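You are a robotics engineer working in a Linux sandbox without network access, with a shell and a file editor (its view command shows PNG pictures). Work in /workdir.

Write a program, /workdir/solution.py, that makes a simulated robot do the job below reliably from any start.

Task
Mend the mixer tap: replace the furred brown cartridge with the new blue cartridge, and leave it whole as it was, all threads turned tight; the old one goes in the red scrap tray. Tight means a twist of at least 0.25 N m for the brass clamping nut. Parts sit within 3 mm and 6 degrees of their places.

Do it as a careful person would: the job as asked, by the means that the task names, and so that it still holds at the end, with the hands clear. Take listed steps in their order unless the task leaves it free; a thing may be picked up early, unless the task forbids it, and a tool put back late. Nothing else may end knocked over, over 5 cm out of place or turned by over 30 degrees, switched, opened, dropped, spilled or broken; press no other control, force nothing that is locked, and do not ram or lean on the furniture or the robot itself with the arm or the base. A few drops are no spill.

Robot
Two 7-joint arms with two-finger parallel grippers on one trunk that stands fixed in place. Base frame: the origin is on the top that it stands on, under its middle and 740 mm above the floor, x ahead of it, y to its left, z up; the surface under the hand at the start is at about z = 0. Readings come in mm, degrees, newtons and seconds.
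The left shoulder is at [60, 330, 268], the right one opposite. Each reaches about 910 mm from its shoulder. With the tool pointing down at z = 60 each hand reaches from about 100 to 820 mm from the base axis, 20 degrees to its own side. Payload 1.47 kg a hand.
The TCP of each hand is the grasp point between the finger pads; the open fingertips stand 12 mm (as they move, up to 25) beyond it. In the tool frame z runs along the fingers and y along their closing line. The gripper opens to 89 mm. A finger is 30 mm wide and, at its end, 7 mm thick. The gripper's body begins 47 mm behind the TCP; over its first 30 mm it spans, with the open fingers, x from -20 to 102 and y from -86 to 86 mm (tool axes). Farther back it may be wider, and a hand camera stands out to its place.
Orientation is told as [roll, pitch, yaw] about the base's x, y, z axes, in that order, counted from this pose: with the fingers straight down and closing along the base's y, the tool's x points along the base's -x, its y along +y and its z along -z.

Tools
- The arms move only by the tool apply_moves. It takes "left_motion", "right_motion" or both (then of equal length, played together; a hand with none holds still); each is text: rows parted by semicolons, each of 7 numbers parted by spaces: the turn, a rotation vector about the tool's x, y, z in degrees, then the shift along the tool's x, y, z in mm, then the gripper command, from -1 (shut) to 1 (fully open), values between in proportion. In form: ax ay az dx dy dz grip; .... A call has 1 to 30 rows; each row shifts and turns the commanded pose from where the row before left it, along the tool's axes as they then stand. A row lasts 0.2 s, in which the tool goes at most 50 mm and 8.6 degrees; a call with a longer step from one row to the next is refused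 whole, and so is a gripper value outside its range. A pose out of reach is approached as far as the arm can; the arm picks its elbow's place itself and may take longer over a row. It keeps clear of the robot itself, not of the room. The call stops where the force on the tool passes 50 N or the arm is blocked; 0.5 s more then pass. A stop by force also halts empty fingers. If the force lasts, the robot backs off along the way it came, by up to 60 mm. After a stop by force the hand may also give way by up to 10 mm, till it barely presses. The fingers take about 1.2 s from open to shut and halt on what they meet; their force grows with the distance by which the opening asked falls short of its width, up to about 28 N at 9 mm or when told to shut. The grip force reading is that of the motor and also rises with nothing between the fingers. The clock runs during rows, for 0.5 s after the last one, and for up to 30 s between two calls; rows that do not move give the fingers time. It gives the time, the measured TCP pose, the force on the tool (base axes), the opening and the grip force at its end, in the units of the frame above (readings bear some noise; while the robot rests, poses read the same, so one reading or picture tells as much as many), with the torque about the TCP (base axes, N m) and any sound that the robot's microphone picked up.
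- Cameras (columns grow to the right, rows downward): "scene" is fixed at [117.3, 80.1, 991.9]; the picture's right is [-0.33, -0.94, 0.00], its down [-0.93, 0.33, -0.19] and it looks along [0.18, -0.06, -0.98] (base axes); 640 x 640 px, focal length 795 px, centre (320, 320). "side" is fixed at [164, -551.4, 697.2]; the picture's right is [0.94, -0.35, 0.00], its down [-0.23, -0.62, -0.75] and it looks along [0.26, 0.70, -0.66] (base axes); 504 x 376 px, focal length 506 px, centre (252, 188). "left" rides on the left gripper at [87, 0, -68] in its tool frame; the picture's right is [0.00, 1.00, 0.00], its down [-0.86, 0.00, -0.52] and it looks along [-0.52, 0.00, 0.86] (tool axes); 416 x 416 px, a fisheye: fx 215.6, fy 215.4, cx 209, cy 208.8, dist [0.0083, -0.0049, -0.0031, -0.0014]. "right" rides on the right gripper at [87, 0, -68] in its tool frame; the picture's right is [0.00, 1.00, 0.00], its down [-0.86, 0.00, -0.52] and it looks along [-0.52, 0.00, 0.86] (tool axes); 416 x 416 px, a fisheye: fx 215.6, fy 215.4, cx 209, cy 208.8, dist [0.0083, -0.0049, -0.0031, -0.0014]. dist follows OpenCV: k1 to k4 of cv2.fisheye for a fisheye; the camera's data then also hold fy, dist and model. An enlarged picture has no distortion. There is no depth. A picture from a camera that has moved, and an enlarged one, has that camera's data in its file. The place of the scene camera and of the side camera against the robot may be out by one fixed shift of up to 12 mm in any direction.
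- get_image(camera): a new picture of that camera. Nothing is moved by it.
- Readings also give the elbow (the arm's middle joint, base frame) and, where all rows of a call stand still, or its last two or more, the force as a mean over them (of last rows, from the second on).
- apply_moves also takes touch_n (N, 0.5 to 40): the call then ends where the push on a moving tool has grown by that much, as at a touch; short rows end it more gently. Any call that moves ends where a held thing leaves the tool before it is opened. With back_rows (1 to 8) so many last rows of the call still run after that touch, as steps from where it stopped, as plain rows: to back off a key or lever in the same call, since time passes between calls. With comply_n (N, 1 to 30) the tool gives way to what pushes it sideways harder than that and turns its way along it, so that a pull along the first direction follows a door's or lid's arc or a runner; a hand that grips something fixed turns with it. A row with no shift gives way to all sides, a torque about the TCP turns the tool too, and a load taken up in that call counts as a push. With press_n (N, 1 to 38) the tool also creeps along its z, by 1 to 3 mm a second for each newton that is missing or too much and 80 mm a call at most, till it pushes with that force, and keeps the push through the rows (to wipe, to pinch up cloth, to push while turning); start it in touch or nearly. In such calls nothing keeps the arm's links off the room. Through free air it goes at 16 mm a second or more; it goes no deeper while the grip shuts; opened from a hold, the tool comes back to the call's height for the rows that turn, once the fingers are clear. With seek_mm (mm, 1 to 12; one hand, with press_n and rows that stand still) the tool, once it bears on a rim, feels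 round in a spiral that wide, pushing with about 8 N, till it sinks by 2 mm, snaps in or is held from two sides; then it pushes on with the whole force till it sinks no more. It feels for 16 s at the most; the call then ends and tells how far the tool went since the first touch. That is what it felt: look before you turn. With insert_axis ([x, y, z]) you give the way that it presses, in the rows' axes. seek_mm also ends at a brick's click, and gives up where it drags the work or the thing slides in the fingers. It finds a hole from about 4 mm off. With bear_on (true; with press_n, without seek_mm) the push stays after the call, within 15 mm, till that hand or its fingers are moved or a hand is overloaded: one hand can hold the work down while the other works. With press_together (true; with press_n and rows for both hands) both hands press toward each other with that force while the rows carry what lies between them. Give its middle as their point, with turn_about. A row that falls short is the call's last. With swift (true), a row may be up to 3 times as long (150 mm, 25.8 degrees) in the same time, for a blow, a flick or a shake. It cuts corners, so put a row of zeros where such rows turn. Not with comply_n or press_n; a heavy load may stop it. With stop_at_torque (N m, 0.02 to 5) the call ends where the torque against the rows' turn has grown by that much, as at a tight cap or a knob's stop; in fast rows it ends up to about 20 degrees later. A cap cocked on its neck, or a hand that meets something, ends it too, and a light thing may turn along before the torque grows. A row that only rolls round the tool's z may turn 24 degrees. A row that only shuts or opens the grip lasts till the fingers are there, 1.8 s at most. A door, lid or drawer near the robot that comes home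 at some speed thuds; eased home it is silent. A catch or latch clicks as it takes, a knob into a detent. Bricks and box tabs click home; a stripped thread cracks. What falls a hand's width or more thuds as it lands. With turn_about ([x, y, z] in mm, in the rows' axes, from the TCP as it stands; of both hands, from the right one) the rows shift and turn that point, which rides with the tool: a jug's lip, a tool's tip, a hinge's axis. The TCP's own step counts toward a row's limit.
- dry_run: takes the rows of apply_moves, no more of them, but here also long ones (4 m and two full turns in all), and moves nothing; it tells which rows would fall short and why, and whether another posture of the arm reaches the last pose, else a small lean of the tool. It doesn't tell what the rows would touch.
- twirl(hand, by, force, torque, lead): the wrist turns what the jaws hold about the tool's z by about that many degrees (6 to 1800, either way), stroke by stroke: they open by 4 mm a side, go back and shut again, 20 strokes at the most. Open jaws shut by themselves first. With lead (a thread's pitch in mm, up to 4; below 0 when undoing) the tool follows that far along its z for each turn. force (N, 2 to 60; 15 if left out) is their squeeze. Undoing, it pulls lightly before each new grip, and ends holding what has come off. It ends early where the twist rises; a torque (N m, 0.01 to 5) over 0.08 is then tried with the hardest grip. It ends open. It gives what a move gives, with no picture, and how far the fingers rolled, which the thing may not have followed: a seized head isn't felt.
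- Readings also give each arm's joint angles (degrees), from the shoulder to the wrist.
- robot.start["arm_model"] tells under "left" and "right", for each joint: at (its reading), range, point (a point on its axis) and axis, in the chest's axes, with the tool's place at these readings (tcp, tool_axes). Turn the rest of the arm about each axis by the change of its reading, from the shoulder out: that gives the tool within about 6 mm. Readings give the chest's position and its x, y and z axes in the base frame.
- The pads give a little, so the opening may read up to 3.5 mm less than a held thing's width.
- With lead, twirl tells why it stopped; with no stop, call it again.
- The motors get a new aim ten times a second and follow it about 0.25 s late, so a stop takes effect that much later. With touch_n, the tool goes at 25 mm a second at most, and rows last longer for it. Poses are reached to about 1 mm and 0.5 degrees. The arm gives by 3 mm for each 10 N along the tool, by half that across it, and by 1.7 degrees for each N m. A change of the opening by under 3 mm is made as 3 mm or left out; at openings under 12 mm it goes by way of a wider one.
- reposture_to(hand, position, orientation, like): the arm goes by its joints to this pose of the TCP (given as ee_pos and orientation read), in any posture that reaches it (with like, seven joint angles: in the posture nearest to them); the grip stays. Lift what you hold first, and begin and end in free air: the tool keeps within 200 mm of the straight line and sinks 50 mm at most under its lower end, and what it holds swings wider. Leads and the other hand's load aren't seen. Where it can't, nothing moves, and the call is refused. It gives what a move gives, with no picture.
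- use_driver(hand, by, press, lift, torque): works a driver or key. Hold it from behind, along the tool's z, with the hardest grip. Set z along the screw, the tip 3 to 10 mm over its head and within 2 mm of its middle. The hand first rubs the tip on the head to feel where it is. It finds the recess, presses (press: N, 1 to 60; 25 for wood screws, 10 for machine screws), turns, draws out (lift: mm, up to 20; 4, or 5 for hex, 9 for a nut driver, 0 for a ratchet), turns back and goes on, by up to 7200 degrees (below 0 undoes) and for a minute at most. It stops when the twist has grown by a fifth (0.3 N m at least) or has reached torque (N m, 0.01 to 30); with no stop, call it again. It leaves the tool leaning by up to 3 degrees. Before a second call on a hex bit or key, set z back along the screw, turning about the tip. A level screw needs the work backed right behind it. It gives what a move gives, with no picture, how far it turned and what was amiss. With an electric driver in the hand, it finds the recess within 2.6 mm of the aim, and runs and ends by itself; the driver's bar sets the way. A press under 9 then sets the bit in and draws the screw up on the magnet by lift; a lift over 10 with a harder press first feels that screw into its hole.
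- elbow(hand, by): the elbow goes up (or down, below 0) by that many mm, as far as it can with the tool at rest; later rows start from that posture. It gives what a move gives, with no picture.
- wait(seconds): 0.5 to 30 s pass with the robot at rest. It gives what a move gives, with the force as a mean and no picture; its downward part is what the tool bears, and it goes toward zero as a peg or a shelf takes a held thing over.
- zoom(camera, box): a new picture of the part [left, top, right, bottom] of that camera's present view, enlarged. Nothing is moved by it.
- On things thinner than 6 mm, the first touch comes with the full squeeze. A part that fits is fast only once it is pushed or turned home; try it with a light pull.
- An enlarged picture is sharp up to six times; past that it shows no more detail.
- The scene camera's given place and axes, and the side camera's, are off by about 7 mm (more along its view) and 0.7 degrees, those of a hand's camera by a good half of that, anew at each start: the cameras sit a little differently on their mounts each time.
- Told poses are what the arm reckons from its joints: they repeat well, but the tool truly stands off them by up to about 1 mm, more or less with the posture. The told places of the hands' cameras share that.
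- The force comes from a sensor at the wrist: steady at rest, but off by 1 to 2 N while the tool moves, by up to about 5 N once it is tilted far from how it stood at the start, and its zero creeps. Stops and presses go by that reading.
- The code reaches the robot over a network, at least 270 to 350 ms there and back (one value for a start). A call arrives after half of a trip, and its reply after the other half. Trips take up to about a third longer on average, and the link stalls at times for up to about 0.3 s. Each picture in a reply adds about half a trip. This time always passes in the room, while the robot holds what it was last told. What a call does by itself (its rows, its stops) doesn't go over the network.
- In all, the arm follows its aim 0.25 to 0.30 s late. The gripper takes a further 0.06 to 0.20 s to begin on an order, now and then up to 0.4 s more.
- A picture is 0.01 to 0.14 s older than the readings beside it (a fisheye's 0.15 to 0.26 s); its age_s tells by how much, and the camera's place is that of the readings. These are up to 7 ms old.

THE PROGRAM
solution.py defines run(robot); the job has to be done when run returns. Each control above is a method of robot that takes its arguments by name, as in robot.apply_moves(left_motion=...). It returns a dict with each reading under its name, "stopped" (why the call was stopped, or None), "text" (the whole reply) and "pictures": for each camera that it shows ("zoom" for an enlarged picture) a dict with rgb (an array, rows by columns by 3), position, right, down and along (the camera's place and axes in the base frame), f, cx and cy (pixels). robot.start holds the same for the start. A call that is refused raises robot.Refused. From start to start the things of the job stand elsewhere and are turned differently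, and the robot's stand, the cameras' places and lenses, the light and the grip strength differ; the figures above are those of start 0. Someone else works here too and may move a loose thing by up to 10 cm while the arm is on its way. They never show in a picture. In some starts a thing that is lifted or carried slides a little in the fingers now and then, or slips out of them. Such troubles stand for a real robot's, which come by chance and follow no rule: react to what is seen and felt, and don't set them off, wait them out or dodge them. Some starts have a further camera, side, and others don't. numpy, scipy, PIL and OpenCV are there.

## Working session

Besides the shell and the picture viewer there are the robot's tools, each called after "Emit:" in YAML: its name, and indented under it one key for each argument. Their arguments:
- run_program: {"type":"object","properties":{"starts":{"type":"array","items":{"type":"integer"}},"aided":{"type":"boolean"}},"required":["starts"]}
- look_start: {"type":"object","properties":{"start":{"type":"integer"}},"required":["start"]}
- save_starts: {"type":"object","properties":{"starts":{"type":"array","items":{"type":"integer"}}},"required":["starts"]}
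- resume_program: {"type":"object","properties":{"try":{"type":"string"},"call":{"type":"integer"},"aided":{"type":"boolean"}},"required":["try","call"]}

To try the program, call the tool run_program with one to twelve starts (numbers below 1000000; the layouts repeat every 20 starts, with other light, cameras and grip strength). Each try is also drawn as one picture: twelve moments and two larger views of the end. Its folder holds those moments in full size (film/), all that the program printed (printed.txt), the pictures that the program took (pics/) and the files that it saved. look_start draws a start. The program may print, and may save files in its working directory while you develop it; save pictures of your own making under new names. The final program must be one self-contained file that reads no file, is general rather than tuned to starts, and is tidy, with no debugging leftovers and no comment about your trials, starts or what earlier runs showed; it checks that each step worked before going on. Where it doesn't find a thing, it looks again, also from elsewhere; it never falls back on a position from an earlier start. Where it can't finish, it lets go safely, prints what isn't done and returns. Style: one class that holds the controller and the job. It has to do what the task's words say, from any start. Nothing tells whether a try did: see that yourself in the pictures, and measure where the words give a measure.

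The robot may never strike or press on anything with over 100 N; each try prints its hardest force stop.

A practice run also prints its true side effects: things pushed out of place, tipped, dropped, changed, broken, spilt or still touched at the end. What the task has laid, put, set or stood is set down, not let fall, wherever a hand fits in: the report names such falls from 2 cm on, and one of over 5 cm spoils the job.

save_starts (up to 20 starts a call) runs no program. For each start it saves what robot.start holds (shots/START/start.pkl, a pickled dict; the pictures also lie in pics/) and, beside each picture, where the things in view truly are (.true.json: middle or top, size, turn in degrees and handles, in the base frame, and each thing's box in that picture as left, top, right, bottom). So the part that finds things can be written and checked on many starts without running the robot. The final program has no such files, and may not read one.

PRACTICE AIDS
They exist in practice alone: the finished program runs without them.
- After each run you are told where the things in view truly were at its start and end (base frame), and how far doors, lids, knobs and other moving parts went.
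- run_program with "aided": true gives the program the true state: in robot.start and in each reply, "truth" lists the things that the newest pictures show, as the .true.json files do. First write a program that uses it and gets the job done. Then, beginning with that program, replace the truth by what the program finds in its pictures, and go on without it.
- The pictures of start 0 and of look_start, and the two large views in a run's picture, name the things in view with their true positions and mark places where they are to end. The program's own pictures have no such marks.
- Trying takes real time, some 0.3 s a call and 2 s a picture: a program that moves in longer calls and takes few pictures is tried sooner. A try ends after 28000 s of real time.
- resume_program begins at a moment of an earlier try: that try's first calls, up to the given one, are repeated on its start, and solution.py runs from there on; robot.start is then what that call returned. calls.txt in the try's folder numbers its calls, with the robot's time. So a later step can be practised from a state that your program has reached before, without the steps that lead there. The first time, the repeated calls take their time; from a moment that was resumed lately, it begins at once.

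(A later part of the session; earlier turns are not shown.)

```bash
cd /workdir; ls; ls src; wc -l src/*.py solution.py; cmp solution.py src/final_v1.py && echo same; ls runs | tail -20; cat runs/028_start103/printed.txt
```

```text
aid1.py
aid2.py
base.py
dev
e1.py
e10.py
e11.py
e12.py
e13.py
e2.py
e3.py
e4.py
e5.py
e6.py
e7.py
e8.py
e9.py
mk.sh
pics
runs
shots
solution.py
src
start0
tools_mont.py
v
a_geometry.py
b_class.py
core.py
dd.py
dev_wrap.py
ed.py
final_v1.py
m_cal.py
m_test1.py
m_test2.py
m_test3.py
mk.sh
o1.py
o2.py
o3.py
o4.py
o5.py
o6.py
o7.py
o8.py
o9.py
   575 src/a_geometry.py
   813 src/b_class.py
  1388 src/core.py
    19 src/dd.py
   110 src/dev_wrap.py
     6 src/ed.py
  1388 src/final_v1.py
     6 src/m_cal.py
    63 src/m_test1.py
    11 src/m_test2.py
    11 src/m_test3.py
    21 src/o1.py
     7 src/o2.py
    17 src/o3.py
     5 src/o4.py
    10 src/o5.py
    14 src/o6.py
     7 src/o7.py
    19 src/o8.py
    16 src/o9.py
  1388 solution.py
  5894 total
same
024_start20
025_start46
026_start22
026_start29
026_start47
027_start22
027_start29
027_start47
028_start102
028_start103
028_start105
028_start107
028_start108
028_start112
028_start113
028_start114
028_start115
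028_start116
028_start117
028_start119
Trying again: the dome cover slipped out of the fingers.
Trying again: the new cartridge would not go on.
Trying again: the clamping nut would not go on.
Trying again: the clamping nut would not go on.
Trying again: the clamping nut would not go on.
Trying again: the clamping nut would not go on.
Trying again: the dome cover would not go on.
Trying again: the limit ring would not go on.
Trying again: the limit ring would not go on.
Trying again: the limit ring would not go on.
Trying again: the limit ring would not go on.
Trying again: the limit ring would not go on.
Trying again: the limit ring would not go on.
Trying again: the limit ring would not go on.
Trying again: the limit ring would not go on.
Stopped: it went wrong too often. Not done: fit the limit ring; fit the lever; fit the lever cap; check the tray.
```

```bash
cd /workdir; cat src/a_geometry.py
```

```text
"""Mends a mixer tap: takes it apart, swaps the furred cartridge for the new one and builds it up again.

The left arm does the work and its hand camera the looking. Things are found by laying the edges of their
models on the edges in the pictures. Lengths are in mm and angles in degrees. A placement is a 4 x 4 matrix;
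a stance is the hand's (x, y, z, roll, pitch, yaw). In the hand's frame z runs from the fingertips to the wrist,
y along the closing line, and the camera stands out toward -x. A part's frame has its origin in the middle of
its foot, z along its axis and x toward its key or arm.
"""
from contextlib import suppress
from functools import lru_cache
from types import SimpleNamespace

import cv2
import numpy as np
from numpy.linalg import inv, norm
from scipy.ndimage import distance_transform_edt, gaussian_filter1d, maximum_filter1d
from scipy.optimize import least_squares
from scipy.spatial import ConvexHull
from scipy.spatial.transform import Rotation


# ---------------------------------------------------------------- placements

def unit(v):
    return v / np.maximum(norm(v, axis=-1, keepdims=True), 1e-9)


def pose(at=(0, 0, 0), roll=0.0, pitch=0.0, yaw=0.0):
    """A placement from a point and turns about the fixed x, y and z."""
    m = np.eye(4)
    m[:3, :3] = Rotation.from_euler('xyz', [roll, pitch, yaw], degrees=True).as_matrix()
    m[:3, 3] = at
    return m


def place(m, points):
    return np.asarray(points, float) @ m[:3, :3].T + m[:3, 3]


def nudge(at, pivot, change):
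    """A placement after a shift and a turn about the pivot, both along the base axes."""
    m = np.eye(4)
    m[:3, :3] = Rotation.from_rotvec(change[3:], degrees=True).as_matrix()
    m[:3, 3] = pivot + change[:3] - m[:3, :3] @ pivot
    return m @ at


def frame(stance):
    return pose(stance[:3], *stance[3:])


def stance_of(m):
    """The stance of a hand placement, with the yaw inside the wrist's range."""
    roll, pitch, yaw = Rotation.from_matrix(m[:3, :3]).as_euler('xyz', degrees=True)
    return np.array([*m[:3, 3], roll, pitch, (yaw + 30) % 360 - 30])


def raised(stance, by):
    return np.asarray(stance, float) + [0, 0, by, 0, 0, 0]


def tilt_of(m):
    return float(np.degrees(np.arccos(np.clip(m[2, 2], -1, 1))))


def yaw_of(m):
    return float(np.degrees(np.arctan2(m[1, 0], m[0, 0])))


def is_near(a, b, mm, degrees):
    """Whether two stances agree within a distance and a turn."""
    error = inv(frame(a)) @ frame(b)
    return norm(error[:3, 3]) < mm and Rotation.from_matrix(error[:3, :3]).magnitude() < np.radians(degrees)


def lattice(reach, step):
    """Shifts on a grid that fills the given reach along x, y and z."""
    lines = [np.arange(-int(r / step), int(r / step) + 1) * step for r in reach]
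    return np.stack(np.meshgrid(*lines), 3).reshape(-1, 3).astype(float)


# ---------------------------------------------------------------- models

def lathe(profile, sides=48):
    """The rings of a turned solid; the (radius, height) profile runs out along its foot, up and in."""
    angle = np.arange(sides) * 2 * np.pi / sides
    return np.array([np.stack([r * np.cos(angle), r * np.sin(angle), np.full(sides, z)], 1) for r, z in profile])


def rounded(radius, start, inner, top):
    """A quarter ellipse in a profile, from the side wall to the top."""
    return [(inner + (radius - inner) * np.cos(a), start + (top - start) * np.sin(a))
            for a in np.linspace(0, np.pi / 2, 9)]


def hexagon(rings, which):
    """A turned solid with some of its rings drawn out to hexagons."""
    angle = np.degrees(np.arctan2(rings[0, :, 1], rings[0, :, 0]))
    rings[which, :, :2] /= np.cos(np.radians(angle % 60 - 30))[:, None]
    return rings


def block(x, y, z):
    """The rings of a box with the given ranges."""
    rim = np.array([(y[1], z[0]), (y[1], z[1]), (y[0], z[1]), (y[0], z[0])], float)
    middle = np.tile(rim.mean(0), (4, 1))
    return np.array([np.c_[np.full(4, at), ring] for ring, at in zip((middle, rim, rim, middle), np.repeat(x, 2))])


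def mesh(solids, mirror=False, mark=None):
    """The faces of some solids, and short pieces of all their edges with the normals on either side.

    A mirror is chrome; a mark is the (points, tint) of a small patch of another colour."""
    faces, normals, edges = [], [], []
    for rings in solids:
        beside = np.roll(rings, -1, 1)
        quads = np.stack([rings[:-1], beside[:-1], beside[1:], rings[1:]], 2)
        normal = unit(np.cross(quads[:, :, 2] - quads[:, :, 0], quads[:, :, 3] - quads[:, :, 1]))
        faces.append(quads.reshape(-1, 4, 3))
        normals.append(normal.reshape(-1, 3))
        edges.append(np.stack([rings[:-1], beside[:-1], np.roll(normal, 1, 0), normal], 2).reshape(-1, 4, 3))
        edges.append(np.stack([rings[:-1], rings[1:], np.roll(normal, 1, 1), normal], 2).reshape(-1, 4, 3))
    edges = np.concatenate(edges)
    span = edges[:, 1] - edges[:, 0]
    count = np.ceil(norm(span, axis=1) / 2.0).astype(int)
    which = np.repeat(np.arange(len(edges)), count)
    share = np.concatenate([(np.arange(n) + 0.5) / n for n in count if n])
    corners, sides = edges[:, 0], edges[which, 2:]
    return SimpleNamespace(
        solids=solids, mirror=mirror, mark=mark, faces=np.concatenate(faces), normals=np.concatenate(normals),
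        sides=sides, points=corners[which] + span[which] * share[:, None], steps=span[which] / count[which, None],
        sharp=np.sum(sides[:, 0] * sides[:, 1], 1) < 0.85, hull=corners[ConvexHull(corners).vertices],
        middle=(corners.min(0) + corners.max(0)) / 2, size=np.ptp(corners, axis=0))


def pinches(width, low, high, turns=range(0, 360, 15), axis=np.eye(4)):
    """Ways for the pads to meet a part along a stretch of an axis: a frame with y across, width and length."""
    return [(axis @ pose([0, 0, (low + high) / 2], yaw=turn), width, high - low) for turn in turns]


GREY, BRASS, RED = (0.03, -0.1), (0.21, -0.78), (0.85, -0.1)


def cartridge(title, tint):
    return SimpleNamespace(
        title=title, tint=tint, clarity=0.62, seat=74, entry=4, period=360, width=21, tips=42, press=5, poke=None,
        shape=mesh([lathe([(0, 0), (15, 0), (15, 35), (10.5, 35), (10.5, 62), (0, 62)]),
                    block((-4.5, 4.5), (-4.5, 4.5), (62, 78.1)), block((14.5, 18.4), (-3.25, 3.25), (9.7, 34.3))],
                   mark=(np.array([(16.7, 0, 34.4), (18.5, 0, 30), (18.5, 0, 24)]), RED)),
        lean=9, rests=[(0, 0, 1), (1, 0, 0), (1, 1.7, 0), (1, -1.7, 0), (-1, 1.7, 0), (-1, -1.7, 0)],
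        pinches=pinches(21, 36, 62) + pinches(30, 2, 34))


def lever(arm):
    hub = lathe([(0, 0), (20.9, 0), *rounded(20.9, 19.8, 15.5, 24.9), (5, 24.9), (5, 30), (4, 31), (0, 31)])
    return mesh([hub, arm], mirror=True, mark=(lathe([(2, 31.1), (5.1, 28.5)], 6).reshape(-1, 3), BRASS))


# tint: colour as log(red / green), log(blue / green).   clarity: how strong its edges usually show.
# seat: height of its foot in the tap.   entry: the most that it stands above that once it has gone on.
# period: the turn after which it looks the same.   width, tips: opening and fingertip height in the plain grip.
# press: force that takes it home.   poke: opening at which the fingertips can push a snap fit from above.
# lean: the tilt from which it still falls onto its foot.   rests: where "up" may be when it lies loose.
LEVER_ARM = pose([0, 0, 20], pitch=90)
PARTS = {
    'cap': SimpleNamespace(
        title='lever cap', tint=GREY, clarity=0.68, seat=162, entry=3.5, period=15, width=19, tips=2.5, press=18,
        shape=mesh([lathe([*rounded(6, 0, 0, 7)[::-1], (9.5, 0), (9.5, 12), (7.5, 14), (0, 14)])]),
        poke=0, lean=30, rests=[(0, 0, 1), (0, 0, -1), (1, 0, 0)], pinches=pinches(19, 0, 12)),
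    'lever': SimpleNamespace(
        title='lever', tint=GREY, clarity=0.6, seat=137, entry=6, period=360, width=41.5, tips=4, press=28,
        shape=lever(block((15, 76.8), (-8.1, 8.1), (16.5, 22.5))), poke=14, lean=30,
        rests=[(0, 0, 1), (-0.17, 1, 0), (-0.17, -1, 0), (-0.12, 0, -1), (-0.08, 0.47, -0.88), (-0.08, -0.47, -0.88)],
        pinches=pinches(41.5, 0, 20) + pinches(18, 26, 70, (0, 180), LEVER_ARM)
        + pinches(7, 26, 70, (90, 270), LEVER_ARM)),
    'ring': SimpleNamespace(
        title='limit ring', tint=(0.16, -1.14), clarity=0.66, seat=123, entry=4, period=15, width=36, tips=2, press=3,
        shape=mesh([lathe([(11.9, 0), (17.25, 0), (18, 0.75), (18, 11.25), (17.25, 12), (11.9, 12), (11.15, 11.25),
                           (11.15, 0.75), (11.9, 0)])]),
        poke=None, lean=45, rests=[(0, 0, 1), (1, 0, 0)], pinches=pinches(36, 0, 12)),
    'dome': SimpleNamespace(
        title='dome cover', tint=GREY, clarity=0.53, seat=82, entry=7, period=15, width=55, tips=16, press=24,
        shape=mesh([lathe([(25.2, 0), (27.7, 0), *rounded(27.7, 34.4, 21.3, 40.5), (11.85, 41.1), (11.85, 37),
                           (25.2, 37), (25.2, 0)])], mirror=True),
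        poke=26, lean=25, rests=[(0, 0, 1), (0, 0, -1), (1, 0, 0)], pinches=pinches(55, 0, 34)),
    'nut': SimpleNamespace(
        title='clamping nut', tint=BRASS, clarity=0.66, seat=86, entry=11, period=60, width=42.5, tips=6, press=4,
        shape=mesh([hexagon(lathe([(19.5, 0), (21.4, 0), (21.4, 24), (21.3, 24), (21.3, 28.4), (20.6, 29.1), (12, 29.1),
                                   (11.3, 28.4), *rounded(19.5, 20, 11.3, 26)[::-1], (19.5, 0)]), [1, 2])]),
        poke=None, lean=28, rests=[(0, 0, 1), (0, 0, -1), (0, 1, 0)],
        pinches=pinches(42.5, 0, 24, range(0, 360, 60)) + pinches(49, 0, 24, range(30, 360, 60))),
    'old': cartridge('old cartridge', (0.24, -0.41)),
    'new': cartridge('new cartridge', (-0.37, 0.43)),
}
# Only from near does the lever's arm show out to its rounded edges.
NEAR_LEVER = lever(block((15, 78), (-9, 9), (16, 23)))
COVERS = ('cap', 'lever', 'ring', 'dome', 'nut')
PITCH, THREAD = 1.5, 4.5

BODY = [block((-59.6, 59.6), (-64.8, 64.8), (10, 22)),
        lathe([(0, 22), (27.4, 22), (27.4, 82.5), (18.65, 82.5), (18.65, 94.3), (16, 94.3), (16, 74), (0, 74)]),
        place(pose([99.5, 0, 74], pitch=-7), block((-80, 0), (-10, 10), (-18, 0)))]
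PLATE = mesh(BODY[:1])
TRAY = mesh([block((-55, 55), (-45, 45), (0, 4)),
             *(block(x, (-45, 45), (0, 30)) for x in ((-55, -50), (50, 55))),
             *(block((-55, 55), y, (0, 30)) for y in ((-45, -40), (40, 45)))])


@lru_cache(maxsize=None)
def tap_shape(stack):
    """The tap's body with the given (name, yaw) parts in their seats."""
    seated = [place(pose([0, 0, PARTS[name].seat], yaw=yaw), solid)
              for name, yaw in stack for solid in PARTS[name].shape.solids]
    return mesh(BODY + seated)


def fingertip(gap):
    """How far the fingertips stand beyond the TCP."""
    return float(np.interp(gap, [0, 20, 30, 40, 50, 60, 75, 89], [25, 25.7, 25.3, 24.6, 23.3, 21.4, 17.5, 12.3]))


@lru_cache(maxsize=None)
def pads(gap):
    return mesh([block((-15.5, 15.5), (y, y + 7), (-fingertip(gap), 45)) for y in (gap / 2, -gap / 2 - 7)])


@lru_cache(maxsize=None)
def hand_points(gap):
    """Points that fill the fingers, the gripper's body, its camera and the wrist."""
    half, end = gap / 2, -fingertip(gap)
    boxes = [((-15.5, 15.5), (half, half + 7), (end, 45), 5),
             ((-12, 12), (half + 7, half + 14), (end + 13, 45), 7),
             ((-13, 13), (half + 14, half + 22), (end + 40, end + 95), 9),
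             ((-13, 13), (half + 22, half + 36), (end + 52, end + 95), 9),
             ((-13, 13), (half + 36, half + 50), (end + 64, end + 95), 9),
             ((-21, 21), (0, 50), (47, 80), 10), ((-30, 30), (0, 50), (80, 120), 14),
             ((-38, 38), (0, 50), (120, 205), 16), ((32, 57), (0, 17), (85, 125), 12),
             ((-106, -68), (0, 15), (50, 90), 10), ((-68, -20), (0, 12), (70, 100), 12),
             ((-65, 65), (0, 65), (205, 340), 22)]
    side = np.concatenate([
        np.stack(np.meshgrid(*(np.linspace(a, b, int((b - a) / step) + 2) for a, b in ranges)), 3).reshape(-1, 3)
        for *ranges, step in boxes])
    return np.concatenate([side, side * [1, -1, 1]])


@lru_cache(maxsize=None)
def hand_hull(gap):
    points = hand_points(gap)
    return points[ConvexHull(points).vertices]


# ---------------------------------------------------------------- pictures

def make_view(picture, mend=np.eye(4)):
    """A picture with its camera's placement, mended by a correction in the camera's own axes."""
    at = pose(picture['position'])
    at[:3, :3] = Rotation.from_matrix(np.array([picture['right'], picture['down'], picture['along']]).T).as_matrix()
    rgb = np.asarray(picture['rgb'], np.float32)
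    level = cv2.GaussianBlur(np.log(rgb + 12), (0, 0), 1.0)
    return SimpleNamespace(
        at=at @ mend, tone=cv2.GaussianBlur(np.log(rgb + 25), (0, 0), 0.8), tint=level[..., ::2] - level[..., 1:2],
        size=np.array(rgb.shape[1::-1]), focal=np.array([picture['f'], picture.get('fy', picture['f'])]),
        centre=np.array([picture['cx'], picture['cy']]) - 0.5,
        dist=picture['dist'] if picture.get('model') == 'fisheye' else None)


def project(view, points):
    local = (np.asarray(points, float) - view.at[:3, 3]) @ view.at[:3, :3]
    if view.dist is None:
        return view.centre + view.focal * local[..., :2] / np.maximum(local[..., 2:], 1e-6)
    angle = np.arctan2(norm(local[..., :2], axis=-1), local[..., 2])
    bent = np.maximum(angle * np.polyval([*view.dist[::-1], 1], angle ** 2), 0.9 * angle)
    return view.centre + view.focal * unit(local[..., :2]) * bent[..., None]


def sample(image, pixels):
    pixels = pixels.astype(np.float32)
    return cv2.remap(image, pixels[..., 0], pixels[..., 1], cv2.INTER_LINEAR, borderMode=cv2.BORDER_REPLICATE)


def hidden(shape, at, eye, points):
    """Which of the points a shape at this placement hides from the eye."""
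    eye, points = place(inv(at), eye), place(inv(at), points)
    rays = (points - eye).astype(np.float32)
    depth = np.sum((shape.faces[:, 0] - eye) * shape.normals, 1).astype(np.float32)
    faces, normals, depth = shape.faces[depth < 0] - eye, shape.normals[depth < 0], depth[depth < 0]
    walls = np.cross(faces, np.roll(faces, -1, 1)).astype(np.float32)
    covered = depth > (rays - 0.8 * unit(rays)) @ normals.T.astype(np.float32)
    for k in range(4):
        covered &= rays @ walls[:, k].T <= 0
    return covered.any(1)


def outline(shape, at, view, others=()):
    """Points and steps along the edges of a shape that show in a view; in chrome the horizon is one of them."""
    eye = view.at[:3, 3]
    gaze = unit(place(inv(at), eye) - shape.points)
    facing = np.einsum('nkj,nj->nk', shape.sides, gaze)
    front = facing > 0
    keep = (front[:, 0] != front[:, 1]) | (shape.sharp & front[:, 0])
    if shape.mirror:
        skyward = (2 * facing[..., None] * shape.sides - gaze[:, None]) @ at[2, :3] > -0.1
        keep |= front[:, 0] & (skyward[:, 0] != skyward[:, 1])
    points, steps = place(at, shape.points[keep]), shape.steps[keep] @ at[:3, :3].T
    for other, other_at in [(shape, at), *others]:
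        seen = ~hidden(other, other_at, eye, points)
        if seen.sum() > 8:
            points, steps = points[seen], steps[seen]
    return points, steps


def edge_profiles(view, points, steps, reach):
    """How much like an edge the picture looks at each pixel across the given edge pieces."""
    pixels = project(view, points)
    along = project(view, points + steps) - pixels
    across = unit(along)[:, ::-1] * [1, -1]
    line = pixels[:, None] + across[:, None] * np.arange(-reach, reach + 1)[:, None]
    tones = sum(sample(view.tone, line + k * unit(along)[:, None]) for k in (-3, -1, 1, 3)) / 4
    slope = norm(np.gradient(tones, axis=1), axis=2)
    crest = np.maximum(slope - gaussian_filter1d(slope, 3.0, axis=1), 0)
    inside = np.all((line > 1) & (line < view.size - 2), 2)
    return crest / (crest + 0.02) * inside, across, norm(along, axis=1) * inside[:, reach]


def leeway(shifts, turns, axes=np.eye(4)):
    """The likely errors of a guess along and about some axes, each as a row of a shift and a turn."""
    sizes = np.array([*shifts, *turns], float)
    return (np.kron(np.eye(2), axes[:3, :3].T) * sizes[:, None])[sizes > 0]


def mark_shows(shape, at, views):
    """The share of a shape's mark that is seen where it should be."""
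    if shape.mark is None:
        return 0.0
    points, hits = place(at, shape.mark[0]), []
    for view in views:
        tinted = norm(sample(view.tint, project(view, points)[None])[0] - shape.mark[1], axis=1) < 0.45
        hits += list(tinted[~hidden(shape, at, view.at[:3, 3], points)])
    return sum(hits) / max(len(hits), 1)


def fit(shape, at, views, freedom, others=()):
    """Lays a shape's edges on those in the views, within the freedom. Gives their strength and the placement."""
    rng = np.random.default_rng(0)
    total = np.zeros(len(freedom))
    for spread in (1.0, 0.4, 0.15):
        pivot = place(at, shape.middle)
        seen = []
        for view in views:
            points, steps = outline(shape, at, view, others)
            moves = freedom[:, None, :3] + np.cross(np.radians(freedom[:, None, 3:]), points - pivot)
            seen.append((view, points, steps, (project(view, points + moves * 0.01) - project(view, points)) * 100))
        scale = np.sqrt(np.mean(np.concatenate([np.sum(flow ** 2, (0, 2)) for *_, flow in seen])) / 2)
        reach = int(np.clip(3 * spread * scale, 8, 90))
        rows = []
        for view, points, steps, flow in seen:
            profile, across, length = edge_profiles(view, points, steps, reach)
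            rows.append((profile, np.sum(flow * across, 2).T,
                         length * norm(points - view.at[:3, 3], axis=1) / view.focal[0]))
        profile, gain, length = (np.concatenate(column) for column in zip(*rows))
        weight = length / max(length.sum(), 50.0)
        mean, cover = np.zeros(len(freedom)), np.eye(len(freedom)) * spread ** 2
        for _ in range(9):
            blur = 0.3 * np.sqrt(np.mean(np.sum(gain @ cover * gain, 1)))
            soft = gaussian_filter1d(maximum_filter1d(profile, 1 + 2 * int(blur / 2), axis=1), max(blur, 0.3), axis=1)
            tries = rng.multivariate_normal(mean, cover, 400)
            grid = np.stack(np.broadcast_arrays(tries @ gain.T + reach, np.arange(len(gain))), 2)
            worth = sample(soft.astype(np.float32), grid) @ weight - 0.002 * np.sum((tries + total) ** 2, 1)
            best = tries[np.argsort(-worth)[:40]]
            mean, cover = best.mean(0), 0.8 * np.atleast_2d(np.cov(best.T)) + 0.2 * cover
        total += mean
        at = nudge(at, pivot, mean @ freedom)
    return float(worth.max()) + 0.12 * mark_shows(shape, at, views), at


def best_fits(shape, guesses, views, freedom, others=()):
    """The fits from several guesses, the strongest first."""
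    return sorted((fit(shape, at, views, freedom, others) for at in guesses), key=lambda item: -item[0])


def edge_maps(view, slack):
    """Edge strength for eight directions, stacked one below the other and widened by some pixels."""
    du, dv = np.gradient(view.tone, axis=1), np.gradient(view.tone, axis=0)
    size = 1 + 2 * int(slack)
    maps = []
    for angle in np.arange(8) * np.pi / 8:
        c, s = np.cos(angle), np.sin(angle)
        slope = norm(du * c + dv * s, axis=2) - norm(dv * c - du * s, axis=2)
        crest = np.maximum(slope - cv2.GaussianBlur(np.maximum(slope, 0), (0, 0), 3.0), 0)
        strength = cv2.GaussianBlur((crest / (crest + 0.03)).astype(np.float32), (0, 0), 0.7)
        strength = cv2.GaussianBlur(cv2.dilate(strength, np.ones((size, size))), (0, 0), 0.3 + slack / 2)
        strength[[0, -1]] = strength[:, [0, -1]] = 0
        maps.append(strength)
    return np.concatenate(maps)


def sweep(shape, guesses, view, shifts, step, others=()):
    """Tries each guess at each shift, which lie a step apart; gives their best places, the strongest first."""
    distance = norm(place(guesses[0], shape.middle) - view.at[:3, 3])
    maps = edge_maps(view, 0.5 * step * view.focal[0] / distance)
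    found = []
    for at in guesses:
        points, steps = outline(shape, at, view, others)
        along = project(view, points + steps) - project(view, points)
        run = np.cumsum(norm(along, axis=1))
        pick = np.searchsorted(run, (np.arange(120) + 0.5) / 120 * run[-1])
        pixels = np.clip(project(view, points[pick] + shifts[:, None]), 0, view.size - 1)
        pixels[..., 1] += np.round(np.arctan2(-along[pick, 0], along[pick, 1]) * 8 / np.pi) % 8 * view.size[1]
        worth = sample(maps, pixels).mean(1)
        at = pose(shifts[worth.argmax()]) @ at
        found.append((worth.max() + 0.12 * mark_shows(shape, at, [view]), at))
    return [at for _, at in sorted(found, key=lambda item: -item[0])]


def has_tint(part, at, view):
    """Whether a fair share of a part's model lies on its colour."""
    pixels = project(view, place(at, part.shape.points[::7]))
    return np.percentile(norm(sample(view.tint, pixels[None])[0] - part.tint, axis=1), 10) < 0.27


def lying_fits(part, spot, yaw, floors, view, others):
    """Fits of a part near a spot, in each way that it can lie on floors of some heights; the strongest first."""
    shape, guesses = part.shape, []
    for rest in part.rests:
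        lying = pose()
        lying[:3, :3] = Rotation.align_vectors([0, 0, 1], rest)[0].as_matrix()
        lying[:3, 3] = -np.array([*place(lying, shape.middle)[:2], place(lying, shape.hull)[:, 2].min()])
        turns = yaw + np.arange(0, part.period if rest[:2] == (0, 0) else 360, 15)
        tries = [pose([*spot, floor], yaw=turn) @ lying for floor in floors for turn in turns]
        guesses += sweep(shape, tries, view, lattice((39, 39, 0), 3), 3)[:4]
    found = best_fits(shape, guesses, [view], leeway((2, 2, 1), (3, 3, 5)), others)
    return [at for _, at in found if found[0][0] > 0.45 * part.clarity and has_tint(part, at, view)]


# ---------------------------------------------------------------- maps of the top

CELL = 2.0
GRID = np.stack(np.meshgrid(np.arange(-80, 760, CELL), np.arange(-460, 740, CELL), indexing='ij'), 2)
BOARD_TOP = 10.0


def cells(points):
    index = np.round((np.asarray(points)[..., :2] - GRID[0, 0]) / CELL).astype(int)
    return tuple(np.moveaxis(np.clip(index, 0, np.array(GRID.shape[:2]) - 1), -1, 0))


def level_pixels(view, z):
    """The pixel of each map cell at a height, and whether it shows in the wide view above the fingers."""
    pixels = project(view, np.dstack([GRID, np.full(GRID.shape[:2], z)]))
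    return pixels, (norm(pixels - view.centre, axis=2) < 0.49 * view.size[0]) & (pixels[..., 1] < 0.6 * view.size[1])


def covered_by(view, things):
    """The pixels of a view that some (shape, placement) things take up."""
    mask = np.zeros(view.size[::-1], np.uint8)
    for shape, at in things:
        for solid in shape.solids:
            corners = project(view, place(at, solid.reshape(-1, 3)))
            cv2.fillConvexPoly(mask, cv2.convexHull(np.round(corners).astype(np.int32)), 1)
    return cv2.dilate(mask, np.ones((7, 7))).astype(np.float32)


def largest_box(mask):
    """The placement and the sides, the longer along x, of the rectangle round a map's largest patch."""
    mask = cv2.morphologyEx(mask.astype(np.uint8), cv2.MORPH_OPEN, np.ones((4, 4)))
    count, labels, stats, _ = cv2.connectedComponentsWithStats(mask)
    if count < 2:
        return np.eye(4), np.zeros(2)
    patch = labels == 1 + stats[1:, cv2.CC_STAT_AREA].argmax()
    centre, sides, turn = cv2.minAreaRect(GRID[patch].astype(np.float32))
    return pose([*centre, 0], yaw=turn + 90 * (sides[0] < sides[1])), np.array(sorted(sides)[::-1])


def within(at, sides):
    """The map cells inside a rectangle."""
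    return np.all(np.abs((GRID - at[:2, 3]) @ at[:2, :2]) < np.asarray(sides) / 2, 2)


def heights(shape, at):
    """The height of a shape's top over each map cell, a little widened."""
    faces = place(at, shape.faces[shape.normals @ at[2, :3] > 0.02])
    tops = faces[..., 2].max(1)
    corners = np.stack(cells(faces)[::-1], 2).astype(np.int32)
    layer = np.zeros(GRID.shape[:2], np.float32)
    for k in np.argsort(tops):
        cv2.fillConvexPoly(layer, corners[k], float(tops[k]))
    return cv2.dilate(layer, np.ones((3, 3)))


def headroom(points, relief):
    """How far the lowest of some points stays above a map of heights."""
    return float(np.min(points[:, 2] - relief[cells(points)]))


def hover(shape, at, relief):
    """How far a shape's lowest points are above the floor under them; below 0 if they are sunk in it."""
    corners = place(at, shape.hull)
    lowest = corners[:, 2].min()
    return float(lowest - np.median(relief[cells(corners[corners[:, 2] < lowest + 3])]))


def settled(shape, at, relief):
    """A placement without the small errors that would have it hover, sink in or stand askew on a level floor."""
    if abs(hover(shape, at, relief)) > 3:
        return at
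    floor = place(at, shape.hull)[:, 2].min() - hover(shape, at, relief)
    if tilt_of(at) < 5:
        at = pose(at[:3, 3], yaw=yaw_of(at))
    return pose([0, 0, floor - place(at, shape.hull)[:, 2].min()]) @ at


def peaks(score, apart, least, most):
    """The places of a map's highest peaks that lie some way apart."""
    score, found = score.copy(), []
    while len(found) < most and score.max() > least:
        found.append(GRID[np.unravel_index(score.argmax(), score.shape)])
        score[norm(GRID - found[-1], axis=2) < apart] = -np.inf
    return found


# ---------------------------------------------------------------- grips

LEANS = np.array([(roll, pitch) for roll in range(-60, 61, 5) for pitch in range(-25, 76, 5)], float)


def opening(width):
    return int(round(width)) + 16


def plain_grip(part, turn):
    """A part's placement in a hand that holds it from straight above; at no turn its x faces the camera."""
    return pose([0, 0, -fingertip(part.width) - part.tips], yaw=180 + turn)


def best_lean(part, grasp, width):
    """The hand's roll and pitch that set a held part down nearest to upright, and how poor that is.

    A part that can't be brought near enough for its weight to stand it up is laid on its side."""
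    x, y, z = grasp[:3, 2]
    exact = np.degrees([np.arctan2(y, z), -np.arcsin(np.clip(x, -1, 1))])
    leans = np.vstack([np.clip(exact, LEANS.min(0), LEANS.max(0)), LEANS])
    roll, pitch = np.radians(leans).T
    ups = np.stack([-np.sin(pitch), np.cos(pitch) * np.sin(roll), np.cos(pitch) * np.cos(roll)])
    lowest = (place(grasp, part.shape.hull[::3]) @ ups).min(0)
    drop = np.maximum(lowest + 1 - (hand_hull(opening(width)) @ ups).min(0), 0)
    tilt = np.degrees(np.arccos(np.clip(grasp[:3, 2] @ ups, -1, 1)))
    kind = np.min([1.5 * (tilt / part.lean) ** 2, 5 + ((tilt - 88) / 10) ** 2, 10 + ((tilt - 180) / 30) ** 2], 0)
    cost = (kind + 0.3 * drop + 0.06 * (place(grasp, part.shape.middle) @ ups - lowest)
            + (leans[:, 0] / 70) ** 2 + (leans[:, 1] / 90) ** 2)
    return float(cost.min()), leans[cost.argmin()]


def other_grips(part, at, rng):
    """Grips from all sides on a part as it lies, as (part in hand, width), the best for standing it up first."""
    floor = place(at, part.shape.hull)[:, 2].min()
    found = []
    for _ in range(6000):
        across, width, length = part.pinches[rng.integers(len(part.pinches))]
        towards = across @ pose(pitch=rng.uniform(0, 360))
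        up = (at @ towards)[2, :3]
        if up[2] < 0.25 or abs(up[1]) > 0.8 or up[0] > 0.45:
            continue
        end = fingertip(width)
        for side, depth in rng.uniform((-22, -10), (22, 30), (3, 2)):
            grasp = inv(towards @ pose([side, 0, end - depth]))
            line = place(grasp @ across, np.outer(np.arange(-length / 2, length / 2, 0.5), [0, 0, 1]))
            cover = 0.5 * np.sum((np.abs(line[:, 0]) < 14.5) & (line[:, 2] > 1.5 - end) & (line[:, 2] < 25))
            if cover < 3 or place(at @ inv(grasp), hand_hull(opening(width)))[:, 2].min() < floor + 1.5:
                continue
            x, y, z = place(grasp, part.shape.points[::5]).T
            if np.any((z > 42) | ((np.abs(x) < 17.5) & (z > -end - 2) & (np.abs(y) > width / 2 + 1))):
                continue
            cost = best_lean(part, grasp, width)[0] + 8 / cover + up[0] ** 2 / 2 + up[1] ** 2
            found.append((cost, grasp, width))
    return [(grasp, width) for _, grasp, width in sorted(found, key=lambda item: item[0])]
```

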